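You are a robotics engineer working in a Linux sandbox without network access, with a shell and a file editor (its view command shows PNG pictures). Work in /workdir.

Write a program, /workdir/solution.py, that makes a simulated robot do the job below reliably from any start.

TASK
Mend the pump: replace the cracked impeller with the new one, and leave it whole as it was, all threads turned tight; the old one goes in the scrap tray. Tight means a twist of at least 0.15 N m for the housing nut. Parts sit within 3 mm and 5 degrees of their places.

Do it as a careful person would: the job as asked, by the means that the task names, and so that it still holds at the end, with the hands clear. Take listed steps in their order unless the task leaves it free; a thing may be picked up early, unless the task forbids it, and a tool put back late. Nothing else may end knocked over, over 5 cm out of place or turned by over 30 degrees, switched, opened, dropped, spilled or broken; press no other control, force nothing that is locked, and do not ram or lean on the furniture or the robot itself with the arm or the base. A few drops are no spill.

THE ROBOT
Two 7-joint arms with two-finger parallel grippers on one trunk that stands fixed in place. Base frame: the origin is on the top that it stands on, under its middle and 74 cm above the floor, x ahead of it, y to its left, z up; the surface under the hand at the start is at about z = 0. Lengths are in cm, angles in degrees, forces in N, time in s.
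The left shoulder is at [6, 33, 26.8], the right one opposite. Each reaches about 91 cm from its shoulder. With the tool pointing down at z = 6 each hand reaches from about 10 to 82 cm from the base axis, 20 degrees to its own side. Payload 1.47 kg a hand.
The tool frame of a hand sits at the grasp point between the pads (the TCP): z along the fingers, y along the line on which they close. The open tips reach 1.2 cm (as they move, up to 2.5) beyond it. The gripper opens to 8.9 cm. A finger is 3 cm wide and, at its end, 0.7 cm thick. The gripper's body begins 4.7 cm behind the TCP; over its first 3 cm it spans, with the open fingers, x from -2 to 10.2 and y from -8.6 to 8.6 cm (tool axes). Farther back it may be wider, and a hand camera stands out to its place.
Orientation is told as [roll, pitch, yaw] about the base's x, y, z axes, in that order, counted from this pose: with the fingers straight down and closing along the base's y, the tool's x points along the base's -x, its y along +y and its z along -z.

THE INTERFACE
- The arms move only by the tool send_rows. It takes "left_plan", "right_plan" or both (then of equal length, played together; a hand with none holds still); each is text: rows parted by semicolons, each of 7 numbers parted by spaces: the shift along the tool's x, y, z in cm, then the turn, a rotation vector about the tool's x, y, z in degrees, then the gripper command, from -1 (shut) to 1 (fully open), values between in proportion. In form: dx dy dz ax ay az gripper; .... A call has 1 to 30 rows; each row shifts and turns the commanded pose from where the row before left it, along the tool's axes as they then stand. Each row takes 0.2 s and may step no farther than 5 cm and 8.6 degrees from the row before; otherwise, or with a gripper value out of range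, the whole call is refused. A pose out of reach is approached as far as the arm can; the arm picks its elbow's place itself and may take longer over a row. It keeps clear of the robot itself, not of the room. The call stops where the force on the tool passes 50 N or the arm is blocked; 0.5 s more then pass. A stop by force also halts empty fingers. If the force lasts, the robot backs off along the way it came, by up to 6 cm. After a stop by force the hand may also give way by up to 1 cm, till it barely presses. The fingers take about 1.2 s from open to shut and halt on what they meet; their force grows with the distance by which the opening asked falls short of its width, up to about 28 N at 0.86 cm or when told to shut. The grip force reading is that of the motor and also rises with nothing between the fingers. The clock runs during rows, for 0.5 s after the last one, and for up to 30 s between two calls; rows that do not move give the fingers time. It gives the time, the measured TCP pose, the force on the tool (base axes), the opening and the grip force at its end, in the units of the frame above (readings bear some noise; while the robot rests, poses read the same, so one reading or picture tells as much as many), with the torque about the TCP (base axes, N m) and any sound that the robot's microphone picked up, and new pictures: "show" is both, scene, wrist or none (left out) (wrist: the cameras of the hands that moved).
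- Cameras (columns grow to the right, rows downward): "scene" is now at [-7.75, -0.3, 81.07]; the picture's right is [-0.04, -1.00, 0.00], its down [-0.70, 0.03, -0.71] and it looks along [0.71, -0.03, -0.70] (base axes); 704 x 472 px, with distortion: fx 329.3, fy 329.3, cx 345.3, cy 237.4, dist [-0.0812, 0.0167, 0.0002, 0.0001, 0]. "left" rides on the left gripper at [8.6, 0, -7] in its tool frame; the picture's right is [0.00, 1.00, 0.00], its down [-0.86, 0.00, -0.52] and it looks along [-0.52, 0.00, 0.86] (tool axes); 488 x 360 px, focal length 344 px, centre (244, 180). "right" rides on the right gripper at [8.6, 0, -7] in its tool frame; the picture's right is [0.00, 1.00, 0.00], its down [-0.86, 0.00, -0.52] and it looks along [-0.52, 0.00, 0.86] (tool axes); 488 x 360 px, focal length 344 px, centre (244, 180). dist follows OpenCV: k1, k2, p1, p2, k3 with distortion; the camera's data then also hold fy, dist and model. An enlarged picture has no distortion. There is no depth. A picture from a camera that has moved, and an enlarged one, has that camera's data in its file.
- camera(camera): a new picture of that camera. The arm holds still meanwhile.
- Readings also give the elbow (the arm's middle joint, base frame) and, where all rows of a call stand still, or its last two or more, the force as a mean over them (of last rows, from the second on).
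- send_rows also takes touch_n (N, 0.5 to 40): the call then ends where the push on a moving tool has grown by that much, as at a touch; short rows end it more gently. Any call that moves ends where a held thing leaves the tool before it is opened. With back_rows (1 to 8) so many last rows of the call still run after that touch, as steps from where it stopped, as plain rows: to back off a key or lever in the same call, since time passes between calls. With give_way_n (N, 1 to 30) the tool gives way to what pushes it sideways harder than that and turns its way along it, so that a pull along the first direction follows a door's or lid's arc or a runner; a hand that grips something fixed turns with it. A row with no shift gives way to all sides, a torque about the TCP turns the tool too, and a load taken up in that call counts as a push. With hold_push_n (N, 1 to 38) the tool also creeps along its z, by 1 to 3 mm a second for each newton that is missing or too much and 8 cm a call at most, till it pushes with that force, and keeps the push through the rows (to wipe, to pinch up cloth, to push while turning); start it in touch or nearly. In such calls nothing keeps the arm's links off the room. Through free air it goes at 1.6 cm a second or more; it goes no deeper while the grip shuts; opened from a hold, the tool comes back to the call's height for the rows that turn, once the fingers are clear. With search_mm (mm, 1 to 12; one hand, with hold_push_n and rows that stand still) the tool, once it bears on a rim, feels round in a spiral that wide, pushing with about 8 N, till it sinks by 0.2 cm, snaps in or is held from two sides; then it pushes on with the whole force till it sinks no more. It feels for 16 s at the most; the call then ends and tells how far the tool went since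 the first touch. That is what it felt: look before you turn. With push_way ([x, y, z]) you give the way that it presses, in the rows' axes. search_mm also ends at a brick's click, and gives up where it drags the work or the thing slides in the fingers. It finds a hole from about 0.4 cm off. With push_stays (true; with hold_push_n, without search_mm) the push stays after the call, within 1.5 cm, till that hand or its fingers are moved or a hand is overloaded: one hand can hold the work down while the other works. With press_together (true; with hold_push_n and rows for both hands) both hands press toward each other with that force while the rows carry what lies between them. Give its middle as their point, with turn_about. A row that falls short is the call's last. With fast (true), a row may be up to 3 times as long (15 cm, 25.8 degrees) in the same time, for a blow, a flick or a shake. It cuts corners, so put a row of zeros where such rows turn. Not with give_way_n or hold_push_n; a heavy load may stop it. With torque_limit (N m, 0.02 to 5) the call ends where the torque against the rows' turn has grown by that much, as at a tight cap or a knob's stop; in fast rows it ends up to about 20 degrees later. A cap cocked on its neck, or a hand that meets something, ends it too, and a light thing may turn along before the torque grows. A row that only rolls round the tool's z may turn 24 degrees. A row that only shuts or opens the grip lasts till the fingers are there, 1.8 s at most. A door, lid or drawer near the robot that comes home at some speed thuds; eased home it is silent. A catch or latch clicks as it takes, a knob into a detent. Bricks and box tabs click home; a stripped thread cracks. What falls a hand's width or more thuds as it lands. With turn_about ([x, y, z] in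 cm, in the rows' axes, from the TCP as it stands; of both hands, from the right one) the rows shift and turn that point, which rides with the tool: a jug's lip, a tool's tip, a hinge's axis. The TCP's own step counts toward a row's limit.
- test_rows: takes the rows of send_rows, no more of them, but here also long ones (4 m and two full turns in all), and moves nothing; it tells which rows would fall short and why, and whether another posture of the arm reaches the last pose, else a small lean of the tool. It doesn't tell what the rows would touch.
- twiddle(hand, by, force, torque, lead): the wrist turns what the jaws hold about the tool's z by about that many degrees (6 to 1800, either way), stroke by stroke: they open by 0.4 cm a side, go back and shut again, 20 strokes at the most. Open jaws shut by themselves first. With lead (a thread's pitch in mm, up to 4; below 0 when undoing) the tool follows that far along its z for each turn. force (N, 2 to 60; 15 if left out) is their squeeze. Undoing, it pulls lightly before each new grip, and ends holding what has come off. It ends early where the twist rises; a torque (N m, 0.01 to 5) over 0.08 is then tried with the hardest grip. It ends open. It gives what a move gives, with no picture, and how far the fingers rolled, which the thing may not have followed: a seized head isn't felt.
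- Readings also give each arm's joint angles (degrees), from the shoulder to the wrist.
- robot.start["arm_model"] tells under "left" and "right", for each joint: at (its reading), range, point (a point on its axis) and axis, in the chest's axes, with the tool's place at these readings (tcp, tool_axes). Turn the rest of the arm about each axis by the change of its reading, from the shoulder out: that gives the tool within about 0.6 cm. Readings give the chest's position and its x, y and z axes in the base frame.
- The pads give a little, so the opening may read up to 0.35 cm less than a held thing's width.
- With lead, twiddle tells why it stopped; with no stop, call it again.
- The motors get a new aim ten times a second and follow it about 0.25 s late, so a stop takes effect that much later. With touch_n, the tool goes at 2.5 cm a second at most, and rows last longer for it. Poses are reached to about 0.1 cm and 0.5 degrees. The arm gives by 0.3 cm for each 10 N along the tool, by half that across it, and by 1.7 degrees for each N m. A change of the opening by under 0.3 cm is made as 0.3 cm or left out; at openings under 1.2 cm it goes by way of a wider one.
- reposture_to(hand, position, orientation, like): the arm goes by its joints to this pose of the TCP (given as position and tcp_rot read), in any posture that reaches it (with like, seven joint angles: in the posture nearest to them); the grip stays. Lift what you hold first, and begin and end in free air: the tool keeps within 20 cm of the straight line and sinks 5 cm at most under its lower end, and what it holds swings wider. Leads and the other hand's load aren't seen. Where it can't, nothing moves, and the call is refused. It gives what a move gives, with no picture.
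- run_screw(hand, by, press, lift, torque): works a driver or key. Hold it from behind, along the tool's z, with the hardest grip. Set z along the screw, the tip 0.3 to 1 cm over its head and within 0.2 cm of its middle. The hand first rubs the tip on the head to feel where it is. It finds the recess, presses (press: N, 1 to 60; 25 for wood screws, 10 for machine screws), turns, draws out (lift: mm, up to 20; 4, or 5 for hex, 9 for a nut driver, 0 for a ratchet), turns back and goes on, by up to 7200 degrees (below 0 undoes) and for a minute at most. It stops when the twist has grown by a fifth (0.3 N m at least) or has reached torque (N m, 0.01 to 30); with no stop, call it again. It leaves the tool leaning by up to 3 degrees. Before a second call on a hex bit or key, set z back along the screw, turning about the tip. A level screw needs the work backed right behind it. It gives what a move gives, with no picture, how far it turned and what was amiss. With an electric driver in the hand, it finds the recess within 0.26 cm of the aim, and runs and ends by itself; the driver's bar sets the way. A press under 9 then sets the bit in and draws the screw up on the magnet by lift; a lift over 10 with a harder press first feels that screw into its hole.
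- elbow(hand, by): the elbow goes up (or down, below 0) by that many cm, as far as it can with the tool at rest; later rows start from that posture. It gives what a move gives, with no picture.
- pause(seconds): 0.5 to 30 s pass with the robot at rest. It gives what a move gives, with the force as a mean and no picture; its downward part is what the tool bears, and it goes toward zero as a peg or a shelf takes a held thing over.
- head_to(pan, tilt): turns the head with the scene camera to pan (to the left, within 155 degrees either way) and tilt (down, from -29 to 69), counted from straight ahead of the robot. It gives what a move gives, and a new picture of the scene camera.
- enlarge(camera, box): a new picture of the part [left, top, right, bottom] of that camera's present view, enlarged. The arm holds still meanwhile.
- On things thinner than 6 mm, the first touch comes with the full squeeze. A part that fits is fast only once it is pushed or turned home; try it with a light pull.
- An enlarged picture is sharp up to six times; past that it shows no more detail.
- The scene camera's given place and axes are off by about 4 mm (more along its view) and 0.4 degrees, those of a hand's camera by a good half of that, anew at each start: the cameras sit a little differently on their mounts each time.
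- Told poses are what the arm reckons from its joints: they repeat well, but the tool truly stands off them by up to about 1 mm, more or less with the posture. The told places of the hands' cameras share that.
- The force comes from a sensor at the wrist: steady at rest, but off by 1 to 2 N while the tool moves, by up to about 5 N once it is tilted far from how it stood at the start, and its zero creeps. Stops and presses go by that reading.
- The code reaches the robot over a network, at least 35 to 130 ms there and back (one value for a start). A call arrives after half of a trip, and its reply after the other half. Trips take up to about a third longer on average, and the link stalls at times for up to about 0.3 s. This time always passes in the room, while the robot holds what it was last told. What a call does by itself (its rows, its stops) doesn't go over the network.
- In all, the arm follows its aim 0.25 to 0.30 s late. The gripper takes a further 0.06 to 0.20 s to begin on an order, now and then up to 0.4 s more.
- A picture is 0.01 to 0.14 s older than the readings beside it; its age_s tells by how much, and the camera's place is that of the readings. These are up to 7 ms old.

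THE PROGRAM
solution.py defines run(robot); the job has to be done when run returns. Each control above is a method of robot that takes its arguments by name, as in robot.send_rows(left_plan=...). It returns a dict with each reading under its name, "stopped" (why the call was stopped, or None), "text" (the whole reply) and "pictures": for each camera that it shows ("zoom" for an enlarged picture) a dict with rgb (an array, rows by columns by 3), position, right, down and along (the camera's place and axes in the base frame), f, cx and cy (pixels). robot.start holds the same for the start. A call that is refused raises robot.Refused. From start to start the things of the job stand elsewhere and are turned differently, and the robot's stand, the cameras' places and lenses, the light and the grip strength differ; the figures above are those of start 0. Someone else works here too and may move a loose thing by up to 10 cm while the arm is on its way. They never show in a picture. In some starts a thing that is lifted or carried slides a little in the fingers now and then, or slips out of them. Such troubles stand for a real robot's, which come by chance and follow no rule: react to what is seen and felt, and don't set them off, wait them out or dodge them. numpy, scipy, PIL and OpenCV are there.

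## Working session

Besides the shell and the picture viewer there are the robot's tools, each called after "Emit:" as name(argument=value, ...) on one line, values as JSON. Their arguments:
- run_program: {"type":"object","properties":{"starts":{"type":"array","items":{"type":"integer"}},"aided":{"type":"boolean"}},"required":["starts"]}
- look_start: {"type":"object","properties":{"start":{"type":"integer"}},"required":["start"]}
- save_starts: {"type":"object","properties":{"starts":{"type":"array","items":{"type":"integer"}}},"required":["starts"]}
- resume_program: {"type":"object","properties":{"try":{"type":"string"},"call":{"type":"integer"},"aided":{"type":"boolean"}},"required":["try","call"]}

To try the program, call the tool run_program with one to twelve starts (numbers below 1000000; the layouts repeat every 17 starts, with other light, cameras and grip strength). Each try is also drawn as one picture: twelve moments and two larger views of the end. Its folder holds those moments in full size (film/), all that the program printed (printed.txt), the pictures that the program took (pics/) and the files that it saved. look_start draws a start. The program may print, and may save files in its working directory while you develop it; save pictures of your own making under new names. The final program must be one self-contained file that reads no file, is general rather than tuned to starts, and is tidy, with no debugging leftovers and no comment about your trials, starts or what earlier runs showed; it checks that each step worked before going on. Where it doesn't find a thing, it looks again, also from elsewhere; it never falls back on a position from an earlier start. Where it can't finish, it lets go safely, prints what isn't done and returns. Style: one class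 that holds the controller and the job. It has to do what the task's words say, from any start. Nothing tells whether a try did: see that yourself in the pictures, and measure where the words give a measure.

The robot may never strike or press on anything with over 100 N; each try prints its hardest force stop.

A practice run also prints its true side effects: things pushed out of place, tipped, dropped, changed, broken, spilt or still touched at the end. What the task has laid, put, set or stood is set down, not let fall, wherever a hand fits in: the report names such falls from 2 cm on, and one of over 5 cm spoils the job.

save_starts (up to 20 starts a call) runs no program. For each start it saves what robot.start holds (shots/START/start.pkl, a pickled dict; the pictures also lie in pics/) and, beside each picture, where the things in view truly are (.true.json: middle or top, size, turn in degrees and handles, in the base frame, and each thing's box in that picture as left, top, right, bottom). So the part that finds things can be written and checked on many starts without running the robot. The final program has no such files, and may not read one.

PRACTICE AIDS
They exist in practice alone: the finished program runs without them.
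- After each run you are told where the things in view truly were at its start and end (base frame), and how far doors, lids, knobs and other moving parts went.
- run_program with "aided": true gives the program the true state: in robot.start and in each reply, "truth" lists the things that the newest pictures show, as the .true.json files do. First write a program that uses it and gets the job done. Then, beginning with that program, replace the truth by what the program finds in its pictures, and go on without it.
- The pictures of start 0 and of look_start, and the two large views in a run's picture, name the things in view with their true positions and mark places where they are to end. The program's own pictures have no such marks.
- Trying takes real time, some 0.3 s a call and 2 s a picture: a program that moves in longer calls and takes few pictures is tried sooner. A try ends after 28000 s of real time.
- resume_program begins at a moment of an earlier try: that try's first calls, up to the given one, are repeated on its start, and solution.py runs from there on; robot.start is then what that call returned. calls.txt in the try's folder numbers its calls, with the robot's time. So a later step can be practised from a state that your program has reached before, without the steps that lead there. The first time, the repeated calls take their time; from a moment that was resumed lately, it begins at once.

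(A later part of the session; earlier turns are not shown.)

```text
move [  12.4    0.4   14.  -150.     0.     0. ] | 40.7 [12.33, 0.42, 14.11] [0.0, 0.1, -150.0] F [-0.1, -0.2, 0.1] T [0.03, -0.01, 0.01] w 8.87 0.0 j7 -3.0 | []

start 15: the program ran to its end; ended at 43 s after 22 calls; force stops 0; side effects: none; picture: runs/011_start15/film.png
truly, at the start (base frame, cm): impeller middle [74.8, 12.5, 1.9], turned -73.0 degrees; pump housing middle [60.0, -2.2, 9.9], turned -180.0 degrees; housing nut middle [60.0, -5.6, 11.5], turned -180.0 degrees; housing nut middle [64.0, 1.3, 11.5], turned -180.0 degrees; housing nut middle [56.0, 1.3, 11.5], turned -180.0 degrees; scrap tray top [81.5, -9.0, 1.3], turned 180.0 degrees; striped t-shirt middle [47.0, -31.8, 3.9], its own corners (two of the hem, then the upper outer ends) [[46.5, -39.9, 0.6], [44.7, -32.3, 0.5], [56.8, -30.2, 0.5], [39.7, -37.9, 0.7]], the middle of its top edge [52.3, -22.8, 0.5], 17% lying open; white washing basket middle [48.0, -32.7, 4.5], turned 180.0 degrees; water pump body middle [60.0, -1.0, 6.4], turned 180.0 degrees; water pump kit board middle [60.0, -3.0, 0.5], turned 180.0 degrees
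truly, at the end (base frame, cm): impeller middle [74.8, 12.5, 1.9], turned -73.0 degrees; pump housing middle [60.0, -2.2, 9.9], turned -180.0 degrees; housing nut middle [60.0, -5.6, 11.5], turned -180.0 degrees; housing nut middle [64.0, 1.3, 11.5], turned -180.0 degrees; housing nut middle [56.0, 1.3, 11.5], turned -180.0 degrees; scrap tray top [81.5, -9.0, 1.3], turned 180.0 degrees; water pump body middle [60.0, -1.0, 6.4], turned 180.0 degrees; water pump kit board middle [60.0, -3.0, 0.5], turned 180.0 degrees; scrap tray middle [81.5, -9.0, 2.3], turned 180.0 degrees; blue enamel mug middle [33.4, -79.8, 16.0], turned -30.0 degrees; red enamel mug middle [15.5, -81.6, 16.0], turned -160.0 degrees; lighter button middle [-6.5, -75.0, 14.9], slid to -0.0 (shut 0.0, open 0.3)
truly, parts that move: lighter button slides from 0 (shut) to 3 (open) mm: -0 at the start, -0 to -0 on the way, -0 at the end
move [25. 52. 38. 90.  0.  0.] | 3.5 [24.99, 52.05, 38.0] [0.0, 0.2, 90.1] F [0.3, 0.3, 0.3] T [-0.02, 0.02, 0.0] w 8.88 0.1 j7 -92.9 | []
move [ 25. -52.  38. -90.   0.   0.] | 7.5 [25.09, -51.93, 38.07] [0.1, 0.1, -89.8] F [0.2, -0.3, -0.2] T [0.04, 0.03, 0.0] w 8.88 0.0 j7 -90.9 | []
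move [ 60.    -1.    38.   -14.35   0.     0.  ] | 11.4 [59.35, -2.0, 37.94] [0.1, 0.1, -15.9] F [0.3, 0.0, 0.0] T [0.01, 0.04, 0.0] w 8.88 0.0 j7 -139.1 | ['right hand out of reach, approached as far as the arm can: row 13 (row 13: the arm is stretched; short by 1.3 cm and 1.0 degrees)']
move [ 60.    -1.    25.   -14.35   0.     0.  ] | 13.0 [59.33, -2.07, 24.93] [0.1, 0.1, -15.9] F [0.1, -0.2, -0.1] T [0.03, 0.02, 0.0] w 8.88 0.0 j7 -143.8 | []
move [  60.     -1.     19.   -104.35    0.      0.  ] | 16.9 [59.21, -2.07, 18.95] [0.0, 0.1, -105.8] F [0.4, -0.2, -0.3] T [0.03, 0.09, 0.01] w 8.88 0.0 j7 -61.4 | []
move [  60.     -1.     25.   -194.35    0.      0.  ] | 20.0 [59.29, -2.08, 24.93] [-0.1, 0.2, 164.0] F [0.3, 0.1, -0.2] T [-0.02, 0.04, 0.0] w 8.88 0.0 j7 25.4 | []
move [  60.     -1.     19.   -284.35    0.      0.  ] | 23.1 [59.29, -2.08, 18.86] [-0.1, 0.1, 74.0] F [0.5, 0.0, -0.2] T [0.0, 0.07, 0.0] w 8.88 0.1 j7 108.3 | []
move [ 25. -52.  38. -90.   0.   0.] | 33.5 [23.06, -52.13, 37.83] [0.3, 0.1, -91.3] F [0.2, 0.1, 0.0] T [0.0, 0.03, 0.0] w 8.88 0.0 j7 -81.4 | []
move [70.8  12.5  25.   73.41  0.    0.  ] | 37.7 [70.72, 12.43, 25.09] [-0.1, -0.2, 73.2] F [0.0, 0.0, -0.1] T [0.01, 0.0, 0.0] w 8.88 0.0 j7 -96.7 | []
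move [70.8  12.5  14.   73.41  0.    0.  ] | 39.1 [70.77, 12.45, 14.11] [0.0, -0.2, 73.2] F [0.0, -0.1, -0.1] T [0.01, 0.0, 0.0] w 8.88 0.0 j7 -101.9 | []
move [ 70.8   12.5   14.   163.41   0.     0.  ] | 42.5 [70.76, 12.42, 14.09] [-0.1, -0.1, 163.3] F [0.0, 0.0, -0.1] T [0.0, 0.0, 0.0] w 8.88 0.0 j7 -15.2 | []

start 16: the program ran to its end; ended at 44 s after 22 calls; force stops 0; side effects: none; picture: runs/011_start16/film.png
truly, at the start (base frame, cm): impeller middle [22.3, -1.0, 2.0], turned 17.0 degrees; pump housing middle [27.2, -15.0, 9.9], turned -90.0 degrees; housing nut middle [30.6, -15.0, 11.5], turned -90.0 degrees; housing nut middle [23.7, -11.0, 11.5], turned -90.0 degrees; housing nut middle [23.7, -19.0, 11.5], turned -90.0 degrees; scrap tray top [34.0, 6.5, 1.3], turned -90.0 degrees; water pump leaflet middle [54.8, 13.0, 13.3], turned -89.0 degrees; scrap tray middle [34.0, 6.5, 2.3], turned -90.0 degrees; water pump body middle [26.0, -15.0, 6.4], turned -90.0 degrees; striped t-shirt middle [56.9, -28.0, 3.9], its own corners (two of the hem, then the upper outer ends) [[64.9, -28.4, 0.6], [57.3, -30.3, 0.5], [55.2, -18.2, 0.5], [62.9, -35.3, 0.7]], the middle of its top edge [47.8, -22.7, 0.5], 17% lying open; water pump kit board middle [28.0, -15.0, 0.5], turned -90.0 degrees; white washing basket middle [57.7, -27.0, 4.5], turned -90.0 degrees
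truly, at the end (base frame, cm): impeller middle [22.3, -1.0, 2.0], turned 17.0 degrees; pump housing middle [27.2, -15.0, 9.9], turned -90.0 degrees; housing nut middle [30.6, -15.0, 11.5], turned -90.0 degrees; housing nut middle [23.7, -11.0, 11.5], turned -90.0 degrees; housing nut middle [23.7, -19.0, 11.5], turned -90.0 degrees; scrap tray middle [34.0, 6.5, 2.3], turned -90.0 degrees; water pump body middle [26.0, -15.0, 6.4], turned -90.0 degrees; water pump kit board middle [28.0, -15.0, 0.5], turned -90.0 degrees; water pump leaflet middle [54.8, 13.0, 13.3], turned -89.0 degrees; striped t-shirt middle [56.9, -28.0, 3.9], its own corners (two of the hem, then the upper outer ends) [[64.9, -28.4, 0.6], [57.3, -30.3, 0.5], [55.2, -18.2, 0.5], [62.9, -35.3, 0.7]], the middle of its top edge [47.8, -22.7, 0.5], 17% lying open; white washing basket middle [57.7, -27.0, 4.5], turned -90.0 degrees
move [25. 52. 38. 90.  0.  0.] | 4.0 [25.04, 51.9, 38.02] [-0.1, 0.0, 89.9] F [-0.1, -0.3, 0.1] T [0.03, -0.01, 0.0] w 8.87 0.1 j7 -107.3 | []
move [ 25. -52.  38. -90.   0.   0.] | 7.1 [25.01, -52.08, 38.11] [0.2, 0.2, -90.2] F [0.0, -0.1, -0.1] T [0.01, 0.01, 0.0] w 8.87 0.1 j7 -93.9 | []
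move [ 26.   -15.    38.   -22.38   0.     0.  ] | 11.6 [26.08, -14.98, 38.04] [-0.2, 0.1, -22.4] F [0.1, -0.3, -0.2] T [0.05, 0.02, 0.0] w 8.87 0.1 j7 -132.5 | []
move [ 26.   -15.    25.   -22.38   0.     0.  ] | 13.9 [25.96, -15.04, 24.97] [-0.2, 0.1, -22.4] F [0.1, -0.4, 0.0] T [0.06, 0.02, 0.0] w 8.87 0.0 j7 -132.3 | []
move [ 26.   -15.    19.    67.62   0.     0.  ] | 17.1 [26.0, -15.09, 18.92] [0.2, 0.0, 67.4] F [0.0, 0.1, 0.0] T [-0.02, 0.01, 0.0] w 8.87 0.1 j7 -42.5 | []
move [ 26.   -15.    25.   157.62   0.     0.  ] | 20.3 [25.96, -15.04, 24.99] [0.1, 0.1, 157.4] F [0.2, -0.3, 0.0] T [0.04, 0.03, 0.0] w 8.87 0.0 j7 46.2 | []
move [ 26.   -15.    19.   247.62   0.     0.  ] | 23.5 [25.94, -15.07, 18.9] [-0.2, 0.2, -112.6] F [0.1, -0.1, -0.1] T [0.02, 0.02, 0.0] w 8.87 0.2 j7 135.8 | []
move [25. 52. 38. 90.  0.  0.] | 34.1 [25.3, 51.9, 37.99] [0.1, 0.1, 89.8] F [0.2, -0.3, 0.1] T [0.04, 0.04, 0.0] w 8.87 0.1 j7 -97.5 | []
move [ 25.3  -1.   36.  150.    0.    0. ] | 38.0 [25.33, -0.95, 35.98] [0.1, 0.2, 149.8] F [0.2, -0.1, 0.2] T [0.01, 0.04, 0.0] w 8.87 0.1 j7 14.1 | []
move [ 25.3  -1.   14.  150.    0.    0. ] | 40.7 [25.23, -1.05, 13.91] [0.0, 0.0, 149.8] F [0.3, 0.0, 0.0] T [0.0, 0.05, 0.01] w 8.87 0.1 j7 17.5 | []
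move [ 25.3  -1.   14.  210.    0.    0. ] | 43.4 [25.23, -1.07, 13.96] [0.0, -0.1, -150.2] F [0.2, -0.1, 0.0] T [0.01, 0.04, 0.0] w 8.87 0.0 j7 70.4 | []
```

```bash
cd /workdir; ls runs; grep -h "stopped\|short\|Error" runs/01[1-9]*/printed.txt runs/02*/printed.txt | cut -c1-300
```

```text
002_start1
003_start9
004_start9
005_start9
006_start9
007_start9
008_start9
009_start9
010_start9
011_start0
011_start10
011_start11
011_start13
011_start14
011_start15
011_start16
011_start2
011_start3
011_start4
011_start5
011_start6
move [ 60.    -1.    38.   -14.35   0.     0.  ] | 11.3 [59.31, -1.95, 37.77] [0.0, 0.1, -15.7] F [0.2, -0.4, -0.7] T [0.03, 0.03, 0.0] w 8.89 0.1 j7 -138.3 | ['right hand out of reach, approached as far as the arm can: row 13 (row 13: the arm is stretched; short by 1.3 cm and 1.0 degrees)']
move [ 60.    -1.    38.   -14.35   0.     0.  ] | 11.5 [59.29, -1.92, 37.9] [-0.1, -0.1, -15.6] F [0.2, -0.1, 0.0] T [0.02, 0.03, 0.0] w 8.88 0.1 j7 -139.9 | ['right hand out of reach, approached as far as the arm can: row 13 (row 13: the arm is stretched; short by 1.2 cm and 1.0 degrees)']
move [ 60.    -1.    38.   -14.35   0.     0.  ] | 11.4 [59.35, -2.0, 37.94] [0.1, 0.1, -15.9] F [0.3, 0.0, 0.0] T [0.01, 0.04, 0.0] w 8.88 0.0 j7 -139.1 | ['right hand out of reach, approached as far as the arm can: row 13 (row 13: the arm is stretched; short by 1.3 cm and 1.0 degrees)']
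move [ 26.   -20.    38.   -24.33   0.     0.  ] | 11.3 [25.73, -1.24, 38.05] [-0.2, -0.2, 5.1] F [-0.1, 0.2, 0.0] T [-0.03, -0.01, 0.0] w 8.88 0.1 j7 -118.5 | ['left hand out of reach, approached as far as the arm can: row 12 (row 12: the arm would meet the other arm; short by 0.7 cm and 1.0 degree
move [ 26.   -20.    25.   -24.33   0.     0.  ] | 12.9 [25.66, -1.24, 37.41] [-0.2, -0.2, 5.1] F [0.1, 0.0, 0.2] T [0.01, 0.01, 0.0] w 8.88 0.1 j7 -118.5 | ['left hand out of reach, approached as far as the arm can: row 1 (row 1: the arm would meet the other arm; short by 3.7 cm and 0.0 degrees)']
move [ 26.   -20.    19.    65.67   0.     0.  ] | 14.6 [25.72, -1.31, 34.92] [0.0, 0.2, 41.9] F [0.1, 0.2, 0.2] T [-0.04, 0.01, 0.0] w 8.88 0.1 j7 -83.1 | ['left hand out of reach, approached as far as the arm can: row 5 (row 5: the arm would meet the other arm; short by 0.3 cm and 4.0 degrees)']
move [ 26.   -20.    25.   155.67   0.     0.  ] | 15.5 [25.72, -1.31, 34.92] [0.0, 0.2, 41.8] F [-0.1, 0.3, 0.2] T [-0.05, -0.01, 0.0] w 8.88 0.1 j7 -83.2 | ['left hand out of reach, approached as far as the arm can: row 1 (row 1: the arm would meet the other arm; short by 0.6 cm and 8.0 degrees)']
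move [ 26.   -20.    19.   245.67   0.     0.  ] | 16.4 [25.72, -1.31, 34.92] [0.0, 0.2, 41.8] F [0.0, 0.3, 0.1] T [-0.04, 0.0, 0.0] w 8.88 0.1 j7 -83.2 | ['left hand out of reach, approached as far as the arm can: row 1 (row 1: the arm would meet the other arm; short by 0.6 cm and 8.0 degrees)']
move [25. 52. 38. 90.  0.  0.] | 21.9 [25.9, -1.41, 46.75] [-0.2, -0.6, -100.0] F [-0.1, 0.0, 0.2] T [0.0, -0.02, 0.0] w 8.88 0.0 j7 -175.2 | ['left hand out of reach, approached as far as the arm can: row 1 (row 1: joint 1, 7 at its end (1 is at the shoulder); short by 4.1 cm and 4.0 degrees)']
move [ 21.7  -7.6  36.  150.    0.    0. ] | 25.5 [36.97, 45.51, 44.94] [-0.3, -0.1, -51.4] F [0.1, -0.1, 0.1] T [0.01, 0.02, 0.0] w 8.88 0.1 j7 -175.2 | ["left hand out of reach, approached as far as the arm can: row 11 (row 11: the arm would meet the robot's body; short by 2.2 cm and 2.0 degrees)"
move [ 21.7  -7.6  14.  150.    0.    0. ] | 27.2 [36.87, 45.29, 25.29] [-0.3, -0.1, -51.4] F [0.0, 0.0, 0.3] T [0.0, -0.01, 0.0] w 8.88 0.1 j7 -175.5 | ['left hand out of reach, approached as far as the arm can: row 5 (row 5: joint 2, 7 at its end (1 is at the shoulder); short by 2.4 cm and 0.0 deg
move [ 60.    -1.    38.   -14.35   0.     0.  ] | 11.2 [59.27, -1.85, 38.0] [0.1, -0.1, -15.6] F [0.1, 0.1, 0.2] T [-0.01, 0.01, 0.0] w 8.89 0.1 j7 -139.8 | ['right hand out of reach, approached as far as the arm can: row 13 (row 13: the arm is stretched; short by 1.2 cm and 1.0 degrees)']
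move [ 26.   -20.    38.   -24.33   0.     0.  ] | 11.7 [25.65, -1.28, 38.03] [-0.1, 0.1, 5.4] F [0.3, 0.0, -0.3] T [0.0, 0.05, 0.0] w 8.88 0.1 j7 -118.5 | ['left hand out of reach, approached as far as the arm can: row 12 (row 12: the arm would meet the other arm; short by 0.7 cm and 1.0 degrees)']
move [ 26.   -20.    25.   -24.33   0.     0.  ] | 12.5 [25.66, -1.3, 37.8] [-0.1, 0.1, 5.4] F [0.2, 0.0, 0.1] T [0.0, 0.03, 0.0] w 8.88 0.0 j7 -118.5 | ['left hand out of reach, approached as far as the arm can: row 1 (row 1: the arm would meet the other arm; short by 4.1 cm and 0.0 degrees)']
move [ 26.   -20.    19.    65.67   0.     0.  ] | 14.2 [25.69, -1.32, 35.5] [0.1, 0.0, 39.4] F [0.2, 0.0, 0.1] T [0.0, 0.03, 0.01] w 8.88 0.1 j7 -85.7 | ['left hand out of reach, approached as far as the arm can: row 5 (row 5: the arm would meet the other arm; short by 0.5 cm and 7.0 degrees)']
move [ 26.   -20.    25.   155.67   0.     0.  ] | 15.0 [25.69, -1.32, 35.5] [0.1, 0.0, 39.3] F [0.2, -0.1, 0.2] T [0.0, 0.03, 0.01] w 8.88 0.1 j7 -85.7 | ['left hand out of reach, approached as far as the arm can: row 1 (row 1: the arm would meet the other arm; short by 0.6 cm and 8.0 degrees)']
move [ 26.   -20.    19.   245.67   0.     0.  ] | 15.9 [25.69, -1.32, 35.5] [0.1, 0.0, 39.3] F [0.2, 0.1, 0.2] T [-0.02, 0.03, 0.01] w 8.88 0.1 j7 -85.7 | ['left hand out of reach, approached as far as the arm can: row 1 (row 1: the arm would meet the other arm; short by 0.6 cm and 8.0 degrees)']
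move [25. 52. 38. 90.  0.  0.] | 21.2 [25.97, -1.5, 47.2] [0.0, -0.2, -99.2] F [-0.1, 0.0, 0.0] T [-0.01, -0.01, 0.0] w 8.88 0.0 j7 -175.4 | ['left hand out of reach, approached as far as the arm can: row 1 (row 1: joint 1, 7 at its end (1 is at the shoulder); short by 4.1 cm and 4.0 degrees)']
move [ 14.8 -10.8  36.  150.    0.    0. ] | 24.0 [39.66, 39.78, 45.66] [-0.3, -0.5, -58.1] F [0.1, -0.3, -0.2] T [0.04, 0.01, 0.0] w 8.88 0.1 j7 -174.1 | ["left hand out of reach, approached as far as the arm can: row 10 (row 10: the arm would meet the robot's body; short by 2.0 cm and 2.0 degrees)
move [ 14.8 -10.8  14.  150.    0.    0. ] | 25.6 [39.61, 39.5, 24.31] [-0.2, -0.1, -58.1] F [0.1, -0.1, -0.1] T [0.0, 0.03, 0.02] w 8.88 0.1 j7 -175.3 | ['left hand out of reach, approached as far as the arm can: row 5 (row 5: joint 2, 7 at its end (1 is at the shoulder); short by 0.8 cm and 0.0 degrep: runs/02*/printed.txt: No such file or directory
```

```bash
cd /workdir; ls; ls dev runs; cat dev/ctl.py; cat dev/vis.py; cat dev/e7.py
```

```text
dev
pics
runs
shots
solution.py
start0
dev:
common.py
ctl.py
e1.py
e2.py
e3.py
e4.py
e5.py
e6.py
e7.py
mont.py
vis.py

runs:
002_start1
003_start9
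004_start9
005_start9
006_start9
007_start9
008_start9
009_start9
010_start9
011_start0
011_start10
011_start11
011_start13
011_start14
011_start15
011_start16
011_start2
011_start3
011_start4
011_start5
011_start6
import numpy as np, cv2, time
from scipy.spatial.transform import Rotation
DOWN = np.diag([-1., 1., -1.])
UP = np.array([0, 0, 1.])
def turn(v): return Rotation.from_rotvec(v, degrees=True).as_matrix()
def tool_axes(yaw, lean=(0, 0)): return turn([lean[0], lean[1], 0]) @ turn([0, 0, yaw]) @ DOWN
def tip(w): return float(np.interp(w, [0, 2.2, 3.6, 5.3, 6.7, 8.9], [2.47, 2.56, 2.49, 2.27, 1.98, 1.29]))
class C:
    def __init__(s, robot, yaws=None):
        s.robot = robot; s.state = robot.start; s.aim = {}; s.jaw = {}
        for h in ('left', 'right'):
            s.aim[h] = s.measured(h, (yaws or {}).get(h, 0))
            s.jaw[h] = -1 if s.state[h+'_gripper_force'] > 10 else s.state[h+'_width']/4.445-1
    def measured(s, h, near):
        R = Rotation.from_euler('xyz', s.state[h+'_tcp_rot'], degrees=True).as_matrix()
        ax = np.cross(UP, R[:, 2]); n = np.linalg.norm(ax)
        lean = ax/max(n, 1e-9)*np.degrees(np.arctan2(n, R[2, 2]))
        Y = turn(lean).T @ R
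        yaw = np.degrees(np.arctan2(Y[1, 0], Y[0, 0]))
        return np.array([*s.state[h+'_position'], near + (yaw-near+180) % 360 - 180, lean[0], lean[1]])
    def sync(s, h, near=None): s.aim[h] = s.measured(h, s.aim[h][3] if near is None else near)
    def row(s, a, b, g):
        Ra, Rb = tool_axes(a[3], a[4:]), tool_axes(b[3], b[4:])
        v = [*(Ra.T @ (b[:3]-a[:3])), *Rotation.from_matrix(Ra.T @ Rb).as_rotvec(degrees=True), g]
        return ' '.join('%.4f' % x for x in v)
    def line(s, a, b, step=4.8, ang=8.3):
        d = b-a
        n = int(max(1, np.ceil(np.linalg.norm(d[:3])/step), np.ceil(np.linalg.norm(d[3:])/ang)))
        return [a + d*(i+1)/n for i in range(n)]
    def send(s, h, poses, **k):
        for i in range(0, len(poses), 30):
            part = [s.aim[h]] + poses[i:i+30]
            s.state = s.robot.send_rows(**{h+'_plan': ';'.join(s.row(a, b, s.jaw[h]) for a, b in zip(part, part[1:]))}, **k)
            s.aim[h] = part[-1].copy()
            if s.state['stopped'] or 'hold_push_n' in k or 'give_way_n' in k:
                if s.state['stopped']:
                    s.sync(h); return False
                s.sync(h)
        return True
    def move(s, h, *way, step=4.8, width=None, **k):
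        if width is not None: s.jaw[h] = width/4.445-1
        poses = []; a = s.aim[h]
        for w in way:
            w = np.array(list(w)+[0]*(6-len(w)), float); poses += s.line(a, w, step); a = w
        ok = s.send(h, poses, **k)
        brief(s.state, h, 'move %s' % np.round(a, 2))
        return ok
    def exact(s, h, p, **k):
        p = np.array(list(p)+[0]*(6-len(p)), float)
        u = np.array([0, 0, .26, 0, 0, 0])
        s.move(h, p+2*u, p+u, p+u); s.sync(h)
        s.move(h, p, p, **k)
    def grip(s, h, width):
        s.jaw[h] = max(-1, width/4.445-1)
        s.send(h, [s.aim[h]]); brief(s.state, h, 'grip')
        return s.state[h+'_width']
    def roll(s, h, by, **k):
        b = s.aim[h] + [0, 0, 0, by, 0, 0]
        ok = s.send(h, s.line(s.aim[h], b, ang=23.9), **k); brief(s.state, h, 'roll %d' % by)
        return ok
    def twiddle(s, h, **k):
        j = s.state[h+'_joint angles'][6]
        s.state = s.robot.twiddle(hand=h, **k); brief(s.state, h, 'twiddle')
        dj = s.state[h+'_joint angles'][6]-j
        s.sync(h, s.aim[h][3] + (dj if h == 'left' else -dj))
        s.jaw[h] = -1 if s.state[h+'_gripper_force'] > 5 else s.state[h+'_width']/4.445-1
        return s.state
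    def zoom(s, h, P, r):
        p = s.measured(h, 0); R = tool_axes(p[3], p[4:])
        d = R.T @ (np.array(P)-p[:3]) - [8.6, 0, -7]
        z = d @ [-0.5162, 0, 0.8565]
        u = 244+344.3*d[1]/z; v = 180+344.3*(d @ [-0.8565, 0, -0.5162])/z; k = 344.3*r/z
        u = np.clip(u, k*1.355, 488-k*1.355); v = np.clip(v, k, 360-k)
        return s.robot.enlarge(camera=h, box=[int(u-k*1.355), int(v-k), int(u+k*1.355), int(v+k)])
def brief(r, h, tag=''):
    skip = ('left_', 'right_', 'chest', 'head', 'clock', 'right joints', 'left joints')
    extra = [l[:150] for l in r['text'].split('\n') if not l.startswith(skip)]
    print(tag, '|', r['clock'], r[h+'_position'], r[h+'_tcp_rot'], 'F', r[h+'_wrist_force'], 'T', r[h+'_wrist_torque'], 'w', r[h+'_width'], r[h+'_gripper_force'], 'j7', r[h+'_joint angles'][6], '|', extra)
def tr(r, *names):
    for t in r.get('truth', []):
        if any(n in t['name'] for n in names) and 'centre' in t: print('   T', t['name'], t['centre'], t.get('size'), t.get('yaw'), t.get('tilt'), t.get('foot_top_z'))
import numpy as np, cv2, json
from PIL import Image
def load(path):
    c = json.load(open(path.replace('.png', '.json')))
    for k in ('position', 'right', 'down', 'along'): c[k] = np.array(c[k], float)
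    c['rgb'] = np.array(Image.open(path).convert('RGB'))
    return c
def project(c, P):
    d = np.asarray(P, float) - c['position']
    z = d @ c['along']
    return np.stack([c['cx'] + c['f']*(d @ c['right'])/z, c['cy'] + c['f']*(d @ c['down'])/z], -1)
def rectify(c, centre, half, res):
    a = np.arange(-half, half+res/2, res)
    X, Y = np.meshgrid(centre[0]-a, centre[1]-a, indexing='ij')
    uv = project(c, np.stack([X, Y, np.full_like(X, centre[2])], -1)).astype(np.float32)
    return cv2.remap(c['rgb'], uv[..., 0]-.5, uv[..., 1]-.5, cv2.INTER_CUBIC)
import json
SIDE = {'left': 1, 'right': -1}
def wrap(h, p, yaw):
    s = SIDE[h]
    az = np.degrees(np.arctan2(p[1]-33*s, p[0]-6))
    return az + s*((s*(yaw-az)) % 360)
def azim(h, p): return np.degrees(np.arctan2(p[1]-33*SIDE[h], p[0]-6))
def run(robot):
    c = C(robot)
    T = robot.start['truth']
    json.dump(T, open('truth.json', 'w'))
    get = lambda n: [t for t in T if t['name'] == n][0]
    P = get('water pump body')['centre'][:2]
    park = lambda h: [25, 52*SIDE[h], 38, 90*SIDE[h]]
    for h in SIDE:
        c.move(h, [*c.aim[h][:2], 40, 0], park(h))
    r = robot.camera(camera='scene')['pictures']['scene']
    d = np.array([*P, 5]) - r['position']; z = d @ r['along']
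    u, v = r['cx']+r['f']*(d @ r['right'])/z, r['cy']+r['f']*(d @ r['down'])/z
    robot.enlarge(camera='scene', box=[int(u-60), int(v-40), int(u+60), int(v+40)])
    h = min(SIDE, key=lambda h: abs(np.hypot(P[0]-6, P[1]-33*SIDE[h])-45))
    s = SIDE[h]
    for k, (a, z) in enumerate([(45, 25), (135, 19), (225, 25), (315, 19)]):
        y = azim(h, P) + s*a
        if k == 0: c.move(h, [*P, 38, y])
        c.move(h, [*P, z, y], [*P, z, y])
        c.zoom(h, [*P, 11], 7)
    c.move(h, [*P, 38, azim(h, P)+s*90], park(h))
    N = get('impeller')['centre'][:2]
    h = min(SIDE, key=lambda h: abs(np.hypot(N[0]-6, N[1]-33*SIDE[h])-45))
    s = SIDE[h]
    for k, a in enumerate([90, 180]):
        y = azim(h, N) + s*a if N[0] > 30 else wrap(h, N, 180) + (k-.5)*60
        Q = np.array(N) - (4 if N[0] > 60 else -3)*np.array([1, 0])
        if k == 0: c.move(h, [*Q, 36 if N[0] < 60 else 25, y])
        c.move(h, [*Q, 14, y], [*Q, 14, y])
        robot.camera(camera=h)
        c.zoom(h, [*N, 2.5], 4.5)
```

```bash
cd /workdir; ls runs/011_start0 runs/011_start0/pics; cat runs/011_start0/calls.txt | cut -c1-160 | head -70; cat runs/011_start0/truth.json | head -c 3000
```

```text
runs/011_start0:
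calls.txt
film
film.png
pics
printed.txt
solution.py
truth.json

runs/011_start0/pics:
000_left.json
000_left.png
000_right.json
000_right.png
000_scene.json
000_scene.png
004_scene.json
004_scene.png
005_zoom.json
005_zoom.png
009_zoom.json
009_zoom.png
011_zoom.json
011_zoom.png
014_zoom.json
014_zoom.png
016_zoom.json
016_zoom.png
023_left.json
023_left.png
024_zoom.json
024_zoom.png
027_left.json
027_left.png
028_zoom.json
028_zoom.png
1 3.8 s send_rows
2 7.7 s send_rows
3 7.7 s camera
4 7.8 s enlarge
5 11.3 s send_rows
6 12.9 s send_rows
7 12.9 s enlarge
8 16.8 s send_rows
9 16.8 s enlarge
10 19.9 s send_rows
11 19.9 s enlarge
12 23.0 s send_rows
13 23.1 s enlarge
14 30.7 s send_rows
15 34.4 s send_rows
16 37.7 s send_rows
17 39.3 s send_rows
18 39.4 s camera
19 39.4 s enlarge
20 43.2 s send_rows
21 43.3 s camera
22 43.4 s enlarge
[{"name": "impeller", "centre": [75.0, 12.6, 1.9], "size": [5.0, 5.0, 2.2], "yaw": -99.0, "tilt": 19, "foot_top_z": [-0.1, 3.8]}, {"name": "pump housing", "centre": [60.0, -2.2, 9.9], "size": [9.8, 8.7, 4.8], "yaw": -180.0, "tilt": 0, "foot_top_z": [7.5, 12.3]}, {"name": "housing nut", "centre": [60.0, -5.6, 11.5], "size": [2.3, 2.3, 1.9], "yaw": -180.0, "tilt": 0, "foot_top_z": [10.6, 12.5]}, {"name": "housing nut", "centre": [64.0, 1.3, 11.5], "size": [2.3, 2.3, 1.9], "yaw": -180.0, "tilt": 0, "foot_top_z": [10.6, 12.5]}, {"name": "housing nut", "centre": [56.0, 1.3, 11.5], "size": [2.3, 2.3, 1.9], "yaw": -180.0, "tilt": 0, "foot_top_z": [10.6, 12.5]}, {"name": "scrap tray", "top": [81.5, -9.0, 1.3], "size": [12.4, 10.4], "yaw": 180.0}, {"name": "striped t-shirt", "centre": [47.0, -31.8, 3.9], "corners": [[53.8, -22.5, 1.4], [38.5, -28.0, 1.4], [40.2, -42.7, 0.8], [57.0, -34.7, 1.0]], "top_z": 13.1, "own_corners": [[46.5, -39.9, 0.6], [44.7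, -32.3, 0.5], [56.8, -30.2, 0.5], [39.7, -37.9, 0.7]], "lies_open": 0.17, "neck": [52.3, -22.8, 0.5]}, {"name": "white washing basket", "centre": [48.0, -32.7, 4.5], "size": [29.0, 21.5, 9.0], "yaw": 180.0, "tilt": 0, "foot_top_z": [0.0, 9.0]}, {"name": "water pump body", "centre": [60.0, -1.0, 6.4], "size": [16.0, 13.0, 10.9], "yaw": 180.0, "tilt": 0, "foot_top_z": [0.9, 11.8]}, {"name": "water pump kit board", "centre": [60.0, -3.0, 0.5], "size": [62.0, 30.0, 0.9], "yaw": 180.0, "tilt": 0, "foot_top_z": [0.0, 0.9]}]
```

```bash
cd /workdir; cat dev/mont.py; cat runs/011_start0/pics/009_zoom.json; cat runs/011_start0/pics/004_scene.json; python3 dev/mont.py /tmp/m.png 4 0.8 runs/011_start{0,2,5,13}/pics/0{09,11,14,16}_zoom.png; ls runs/011_start{2,5,13}/pics/*.png
```

```text
import sys
from PIL import Image, ImageDraw
# usage: mont.py out cols scale files...
out, cols, sc = sys.argv[1], int(sys.argv[2]), float(sys.argv[3])
fs = sys.argv[4:]
ims = [Image.open(f).convert('RGB') for f in fs]
ims = [m.resize((int(m.width*sc), int(m.height*sc)), Image.LANCZOS) for m in ims]
w = max(m.width for m in ims); h = max(m.height for m in ims)
W = Image.new('RGB', (w*cols, h*((len(ims)+cols-1)//cols)))
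d = ImageDraw.Draw(W)
for i, m in enumerate(ims):
    W.paste(m, (w*(i % cols), h*(i//cols)))
    d.text((w*(i % cols)+3, h*(i//cols)+3), '/'.join(fs[i].split('/')[-3::2]), fill=(255, 255, 0))
W.save(out)
{"position": [51.04, 0.4, 31.91], "right": [0.2712, 0.9626, 0.0024], "down": [0.8236, -0.2334, 0.5169], "along": [0.4981, -0.1382, -0.8561], "f": 581.4, "cx": 217.8, "cy": 260.2, "age_s": 0.12}{"position": [-7.75, -0.3, 81.07], "right": [-0.0367, -0.9993, 0.0], "down": [-0.7014, 0.0258, -0.7123], "along": [0.7118, -0.0261, -0.7019], "f": 329.3, "cx": 345.3, "cy": 237.4, "fy": 329.3, "dist": [-0.0812, 0.0167, 0.0002, 0.0001, 0], "model": "radial", "age_s": 0.107}runs/011_start13/pics/000_left.png
runs/011_start13/pics/000_right.png
runs/011_start13/pics/000_scene.png
runs/011_start13/pics/004_scene.png
runs/011_start13/pics/005_zoom.png
runs/011_start13/pics/008_zoom.png
runs/011_start13/pics/011_zoom.png
runs/011_start13/pics/013_zoom.png
runs/011_start13/pics/016_zoom.png
runs/011_start13/pics/023_right.png
runs/011_start13/pics/024_zoom.png
runs/011_start13/pics/026_right.png
runs/011_start13/pics/027_zoom.png
runs/011_start2/pics/000_left.png
runs/011_start2/pics/000_right.png
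runs/011_start2/pics/000_scene.png
runs/011_start2/pics/004_scene.png
runs/011_start2/pics/005_zoom.png
runs/011_start2/pics/009_zoom.png
runs/011_start2/pics/011_zoom.png
runs/011_start2/pics/014_zoom.png
runs/011_start2/pics/016_zoom.png
runs/011_start2/pics/023_right.png
runs/011_start2/pics/024_zoom.png
runs/011_start2/pics/026_right.png
runs/011_start2/pics/027_zoom.png
runs/011_start5/pics/000_left.png
runs/011_start5/pics/000_right.png
runs/011_start5/pics/000_scene.png
runs/011_start5/pics/004_scene.png
runs/011_start5/pics/005_zoom.png
runs/011_start5/pics/009_zoom.png
runs/011_start5/pics/011_zoom.png
runs/011_start5/pics/014_zoom.png
runs/011_start5/pics/016_zoom.png
runs/011_start5/pics/023_right.png
runs/011_start5/pics/024_zoom.png
runs/011_start5/pics/027_right.png
runs/011_start5/pics/028_zoom.pngTraceback (most recent call last):
  File "/workdir/dev/mont.py", line 6, in <module>
    ims = [Image.open(f).convert('RGB') for f in fs]
           ~~~~~~~~~~^^^
    fp = builtins.open(filename, "rb")
FileNotFoundError: [Errno 2] No such file or directory: 'runs/011_start13/pics/009_zoom.png'
```

```bash
cd /workdir; f=""; for s in 0 2 5 13; do f="$f $(ls runs/011_start$s/pics/*zoom.png | sed -n 2,5p)"; done; python3 dev/mont.py /tmp/m.png 4 0.85 $f; f=""; for s in 4 10 11 14; do f="$f $(ls runs/011_start$s/pics/*zoom.png | sed -n 2,5p)"; done; python3 dev/mont.py /tmp/m2.png 4 0.85 $f
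```

```text
(no output)
```

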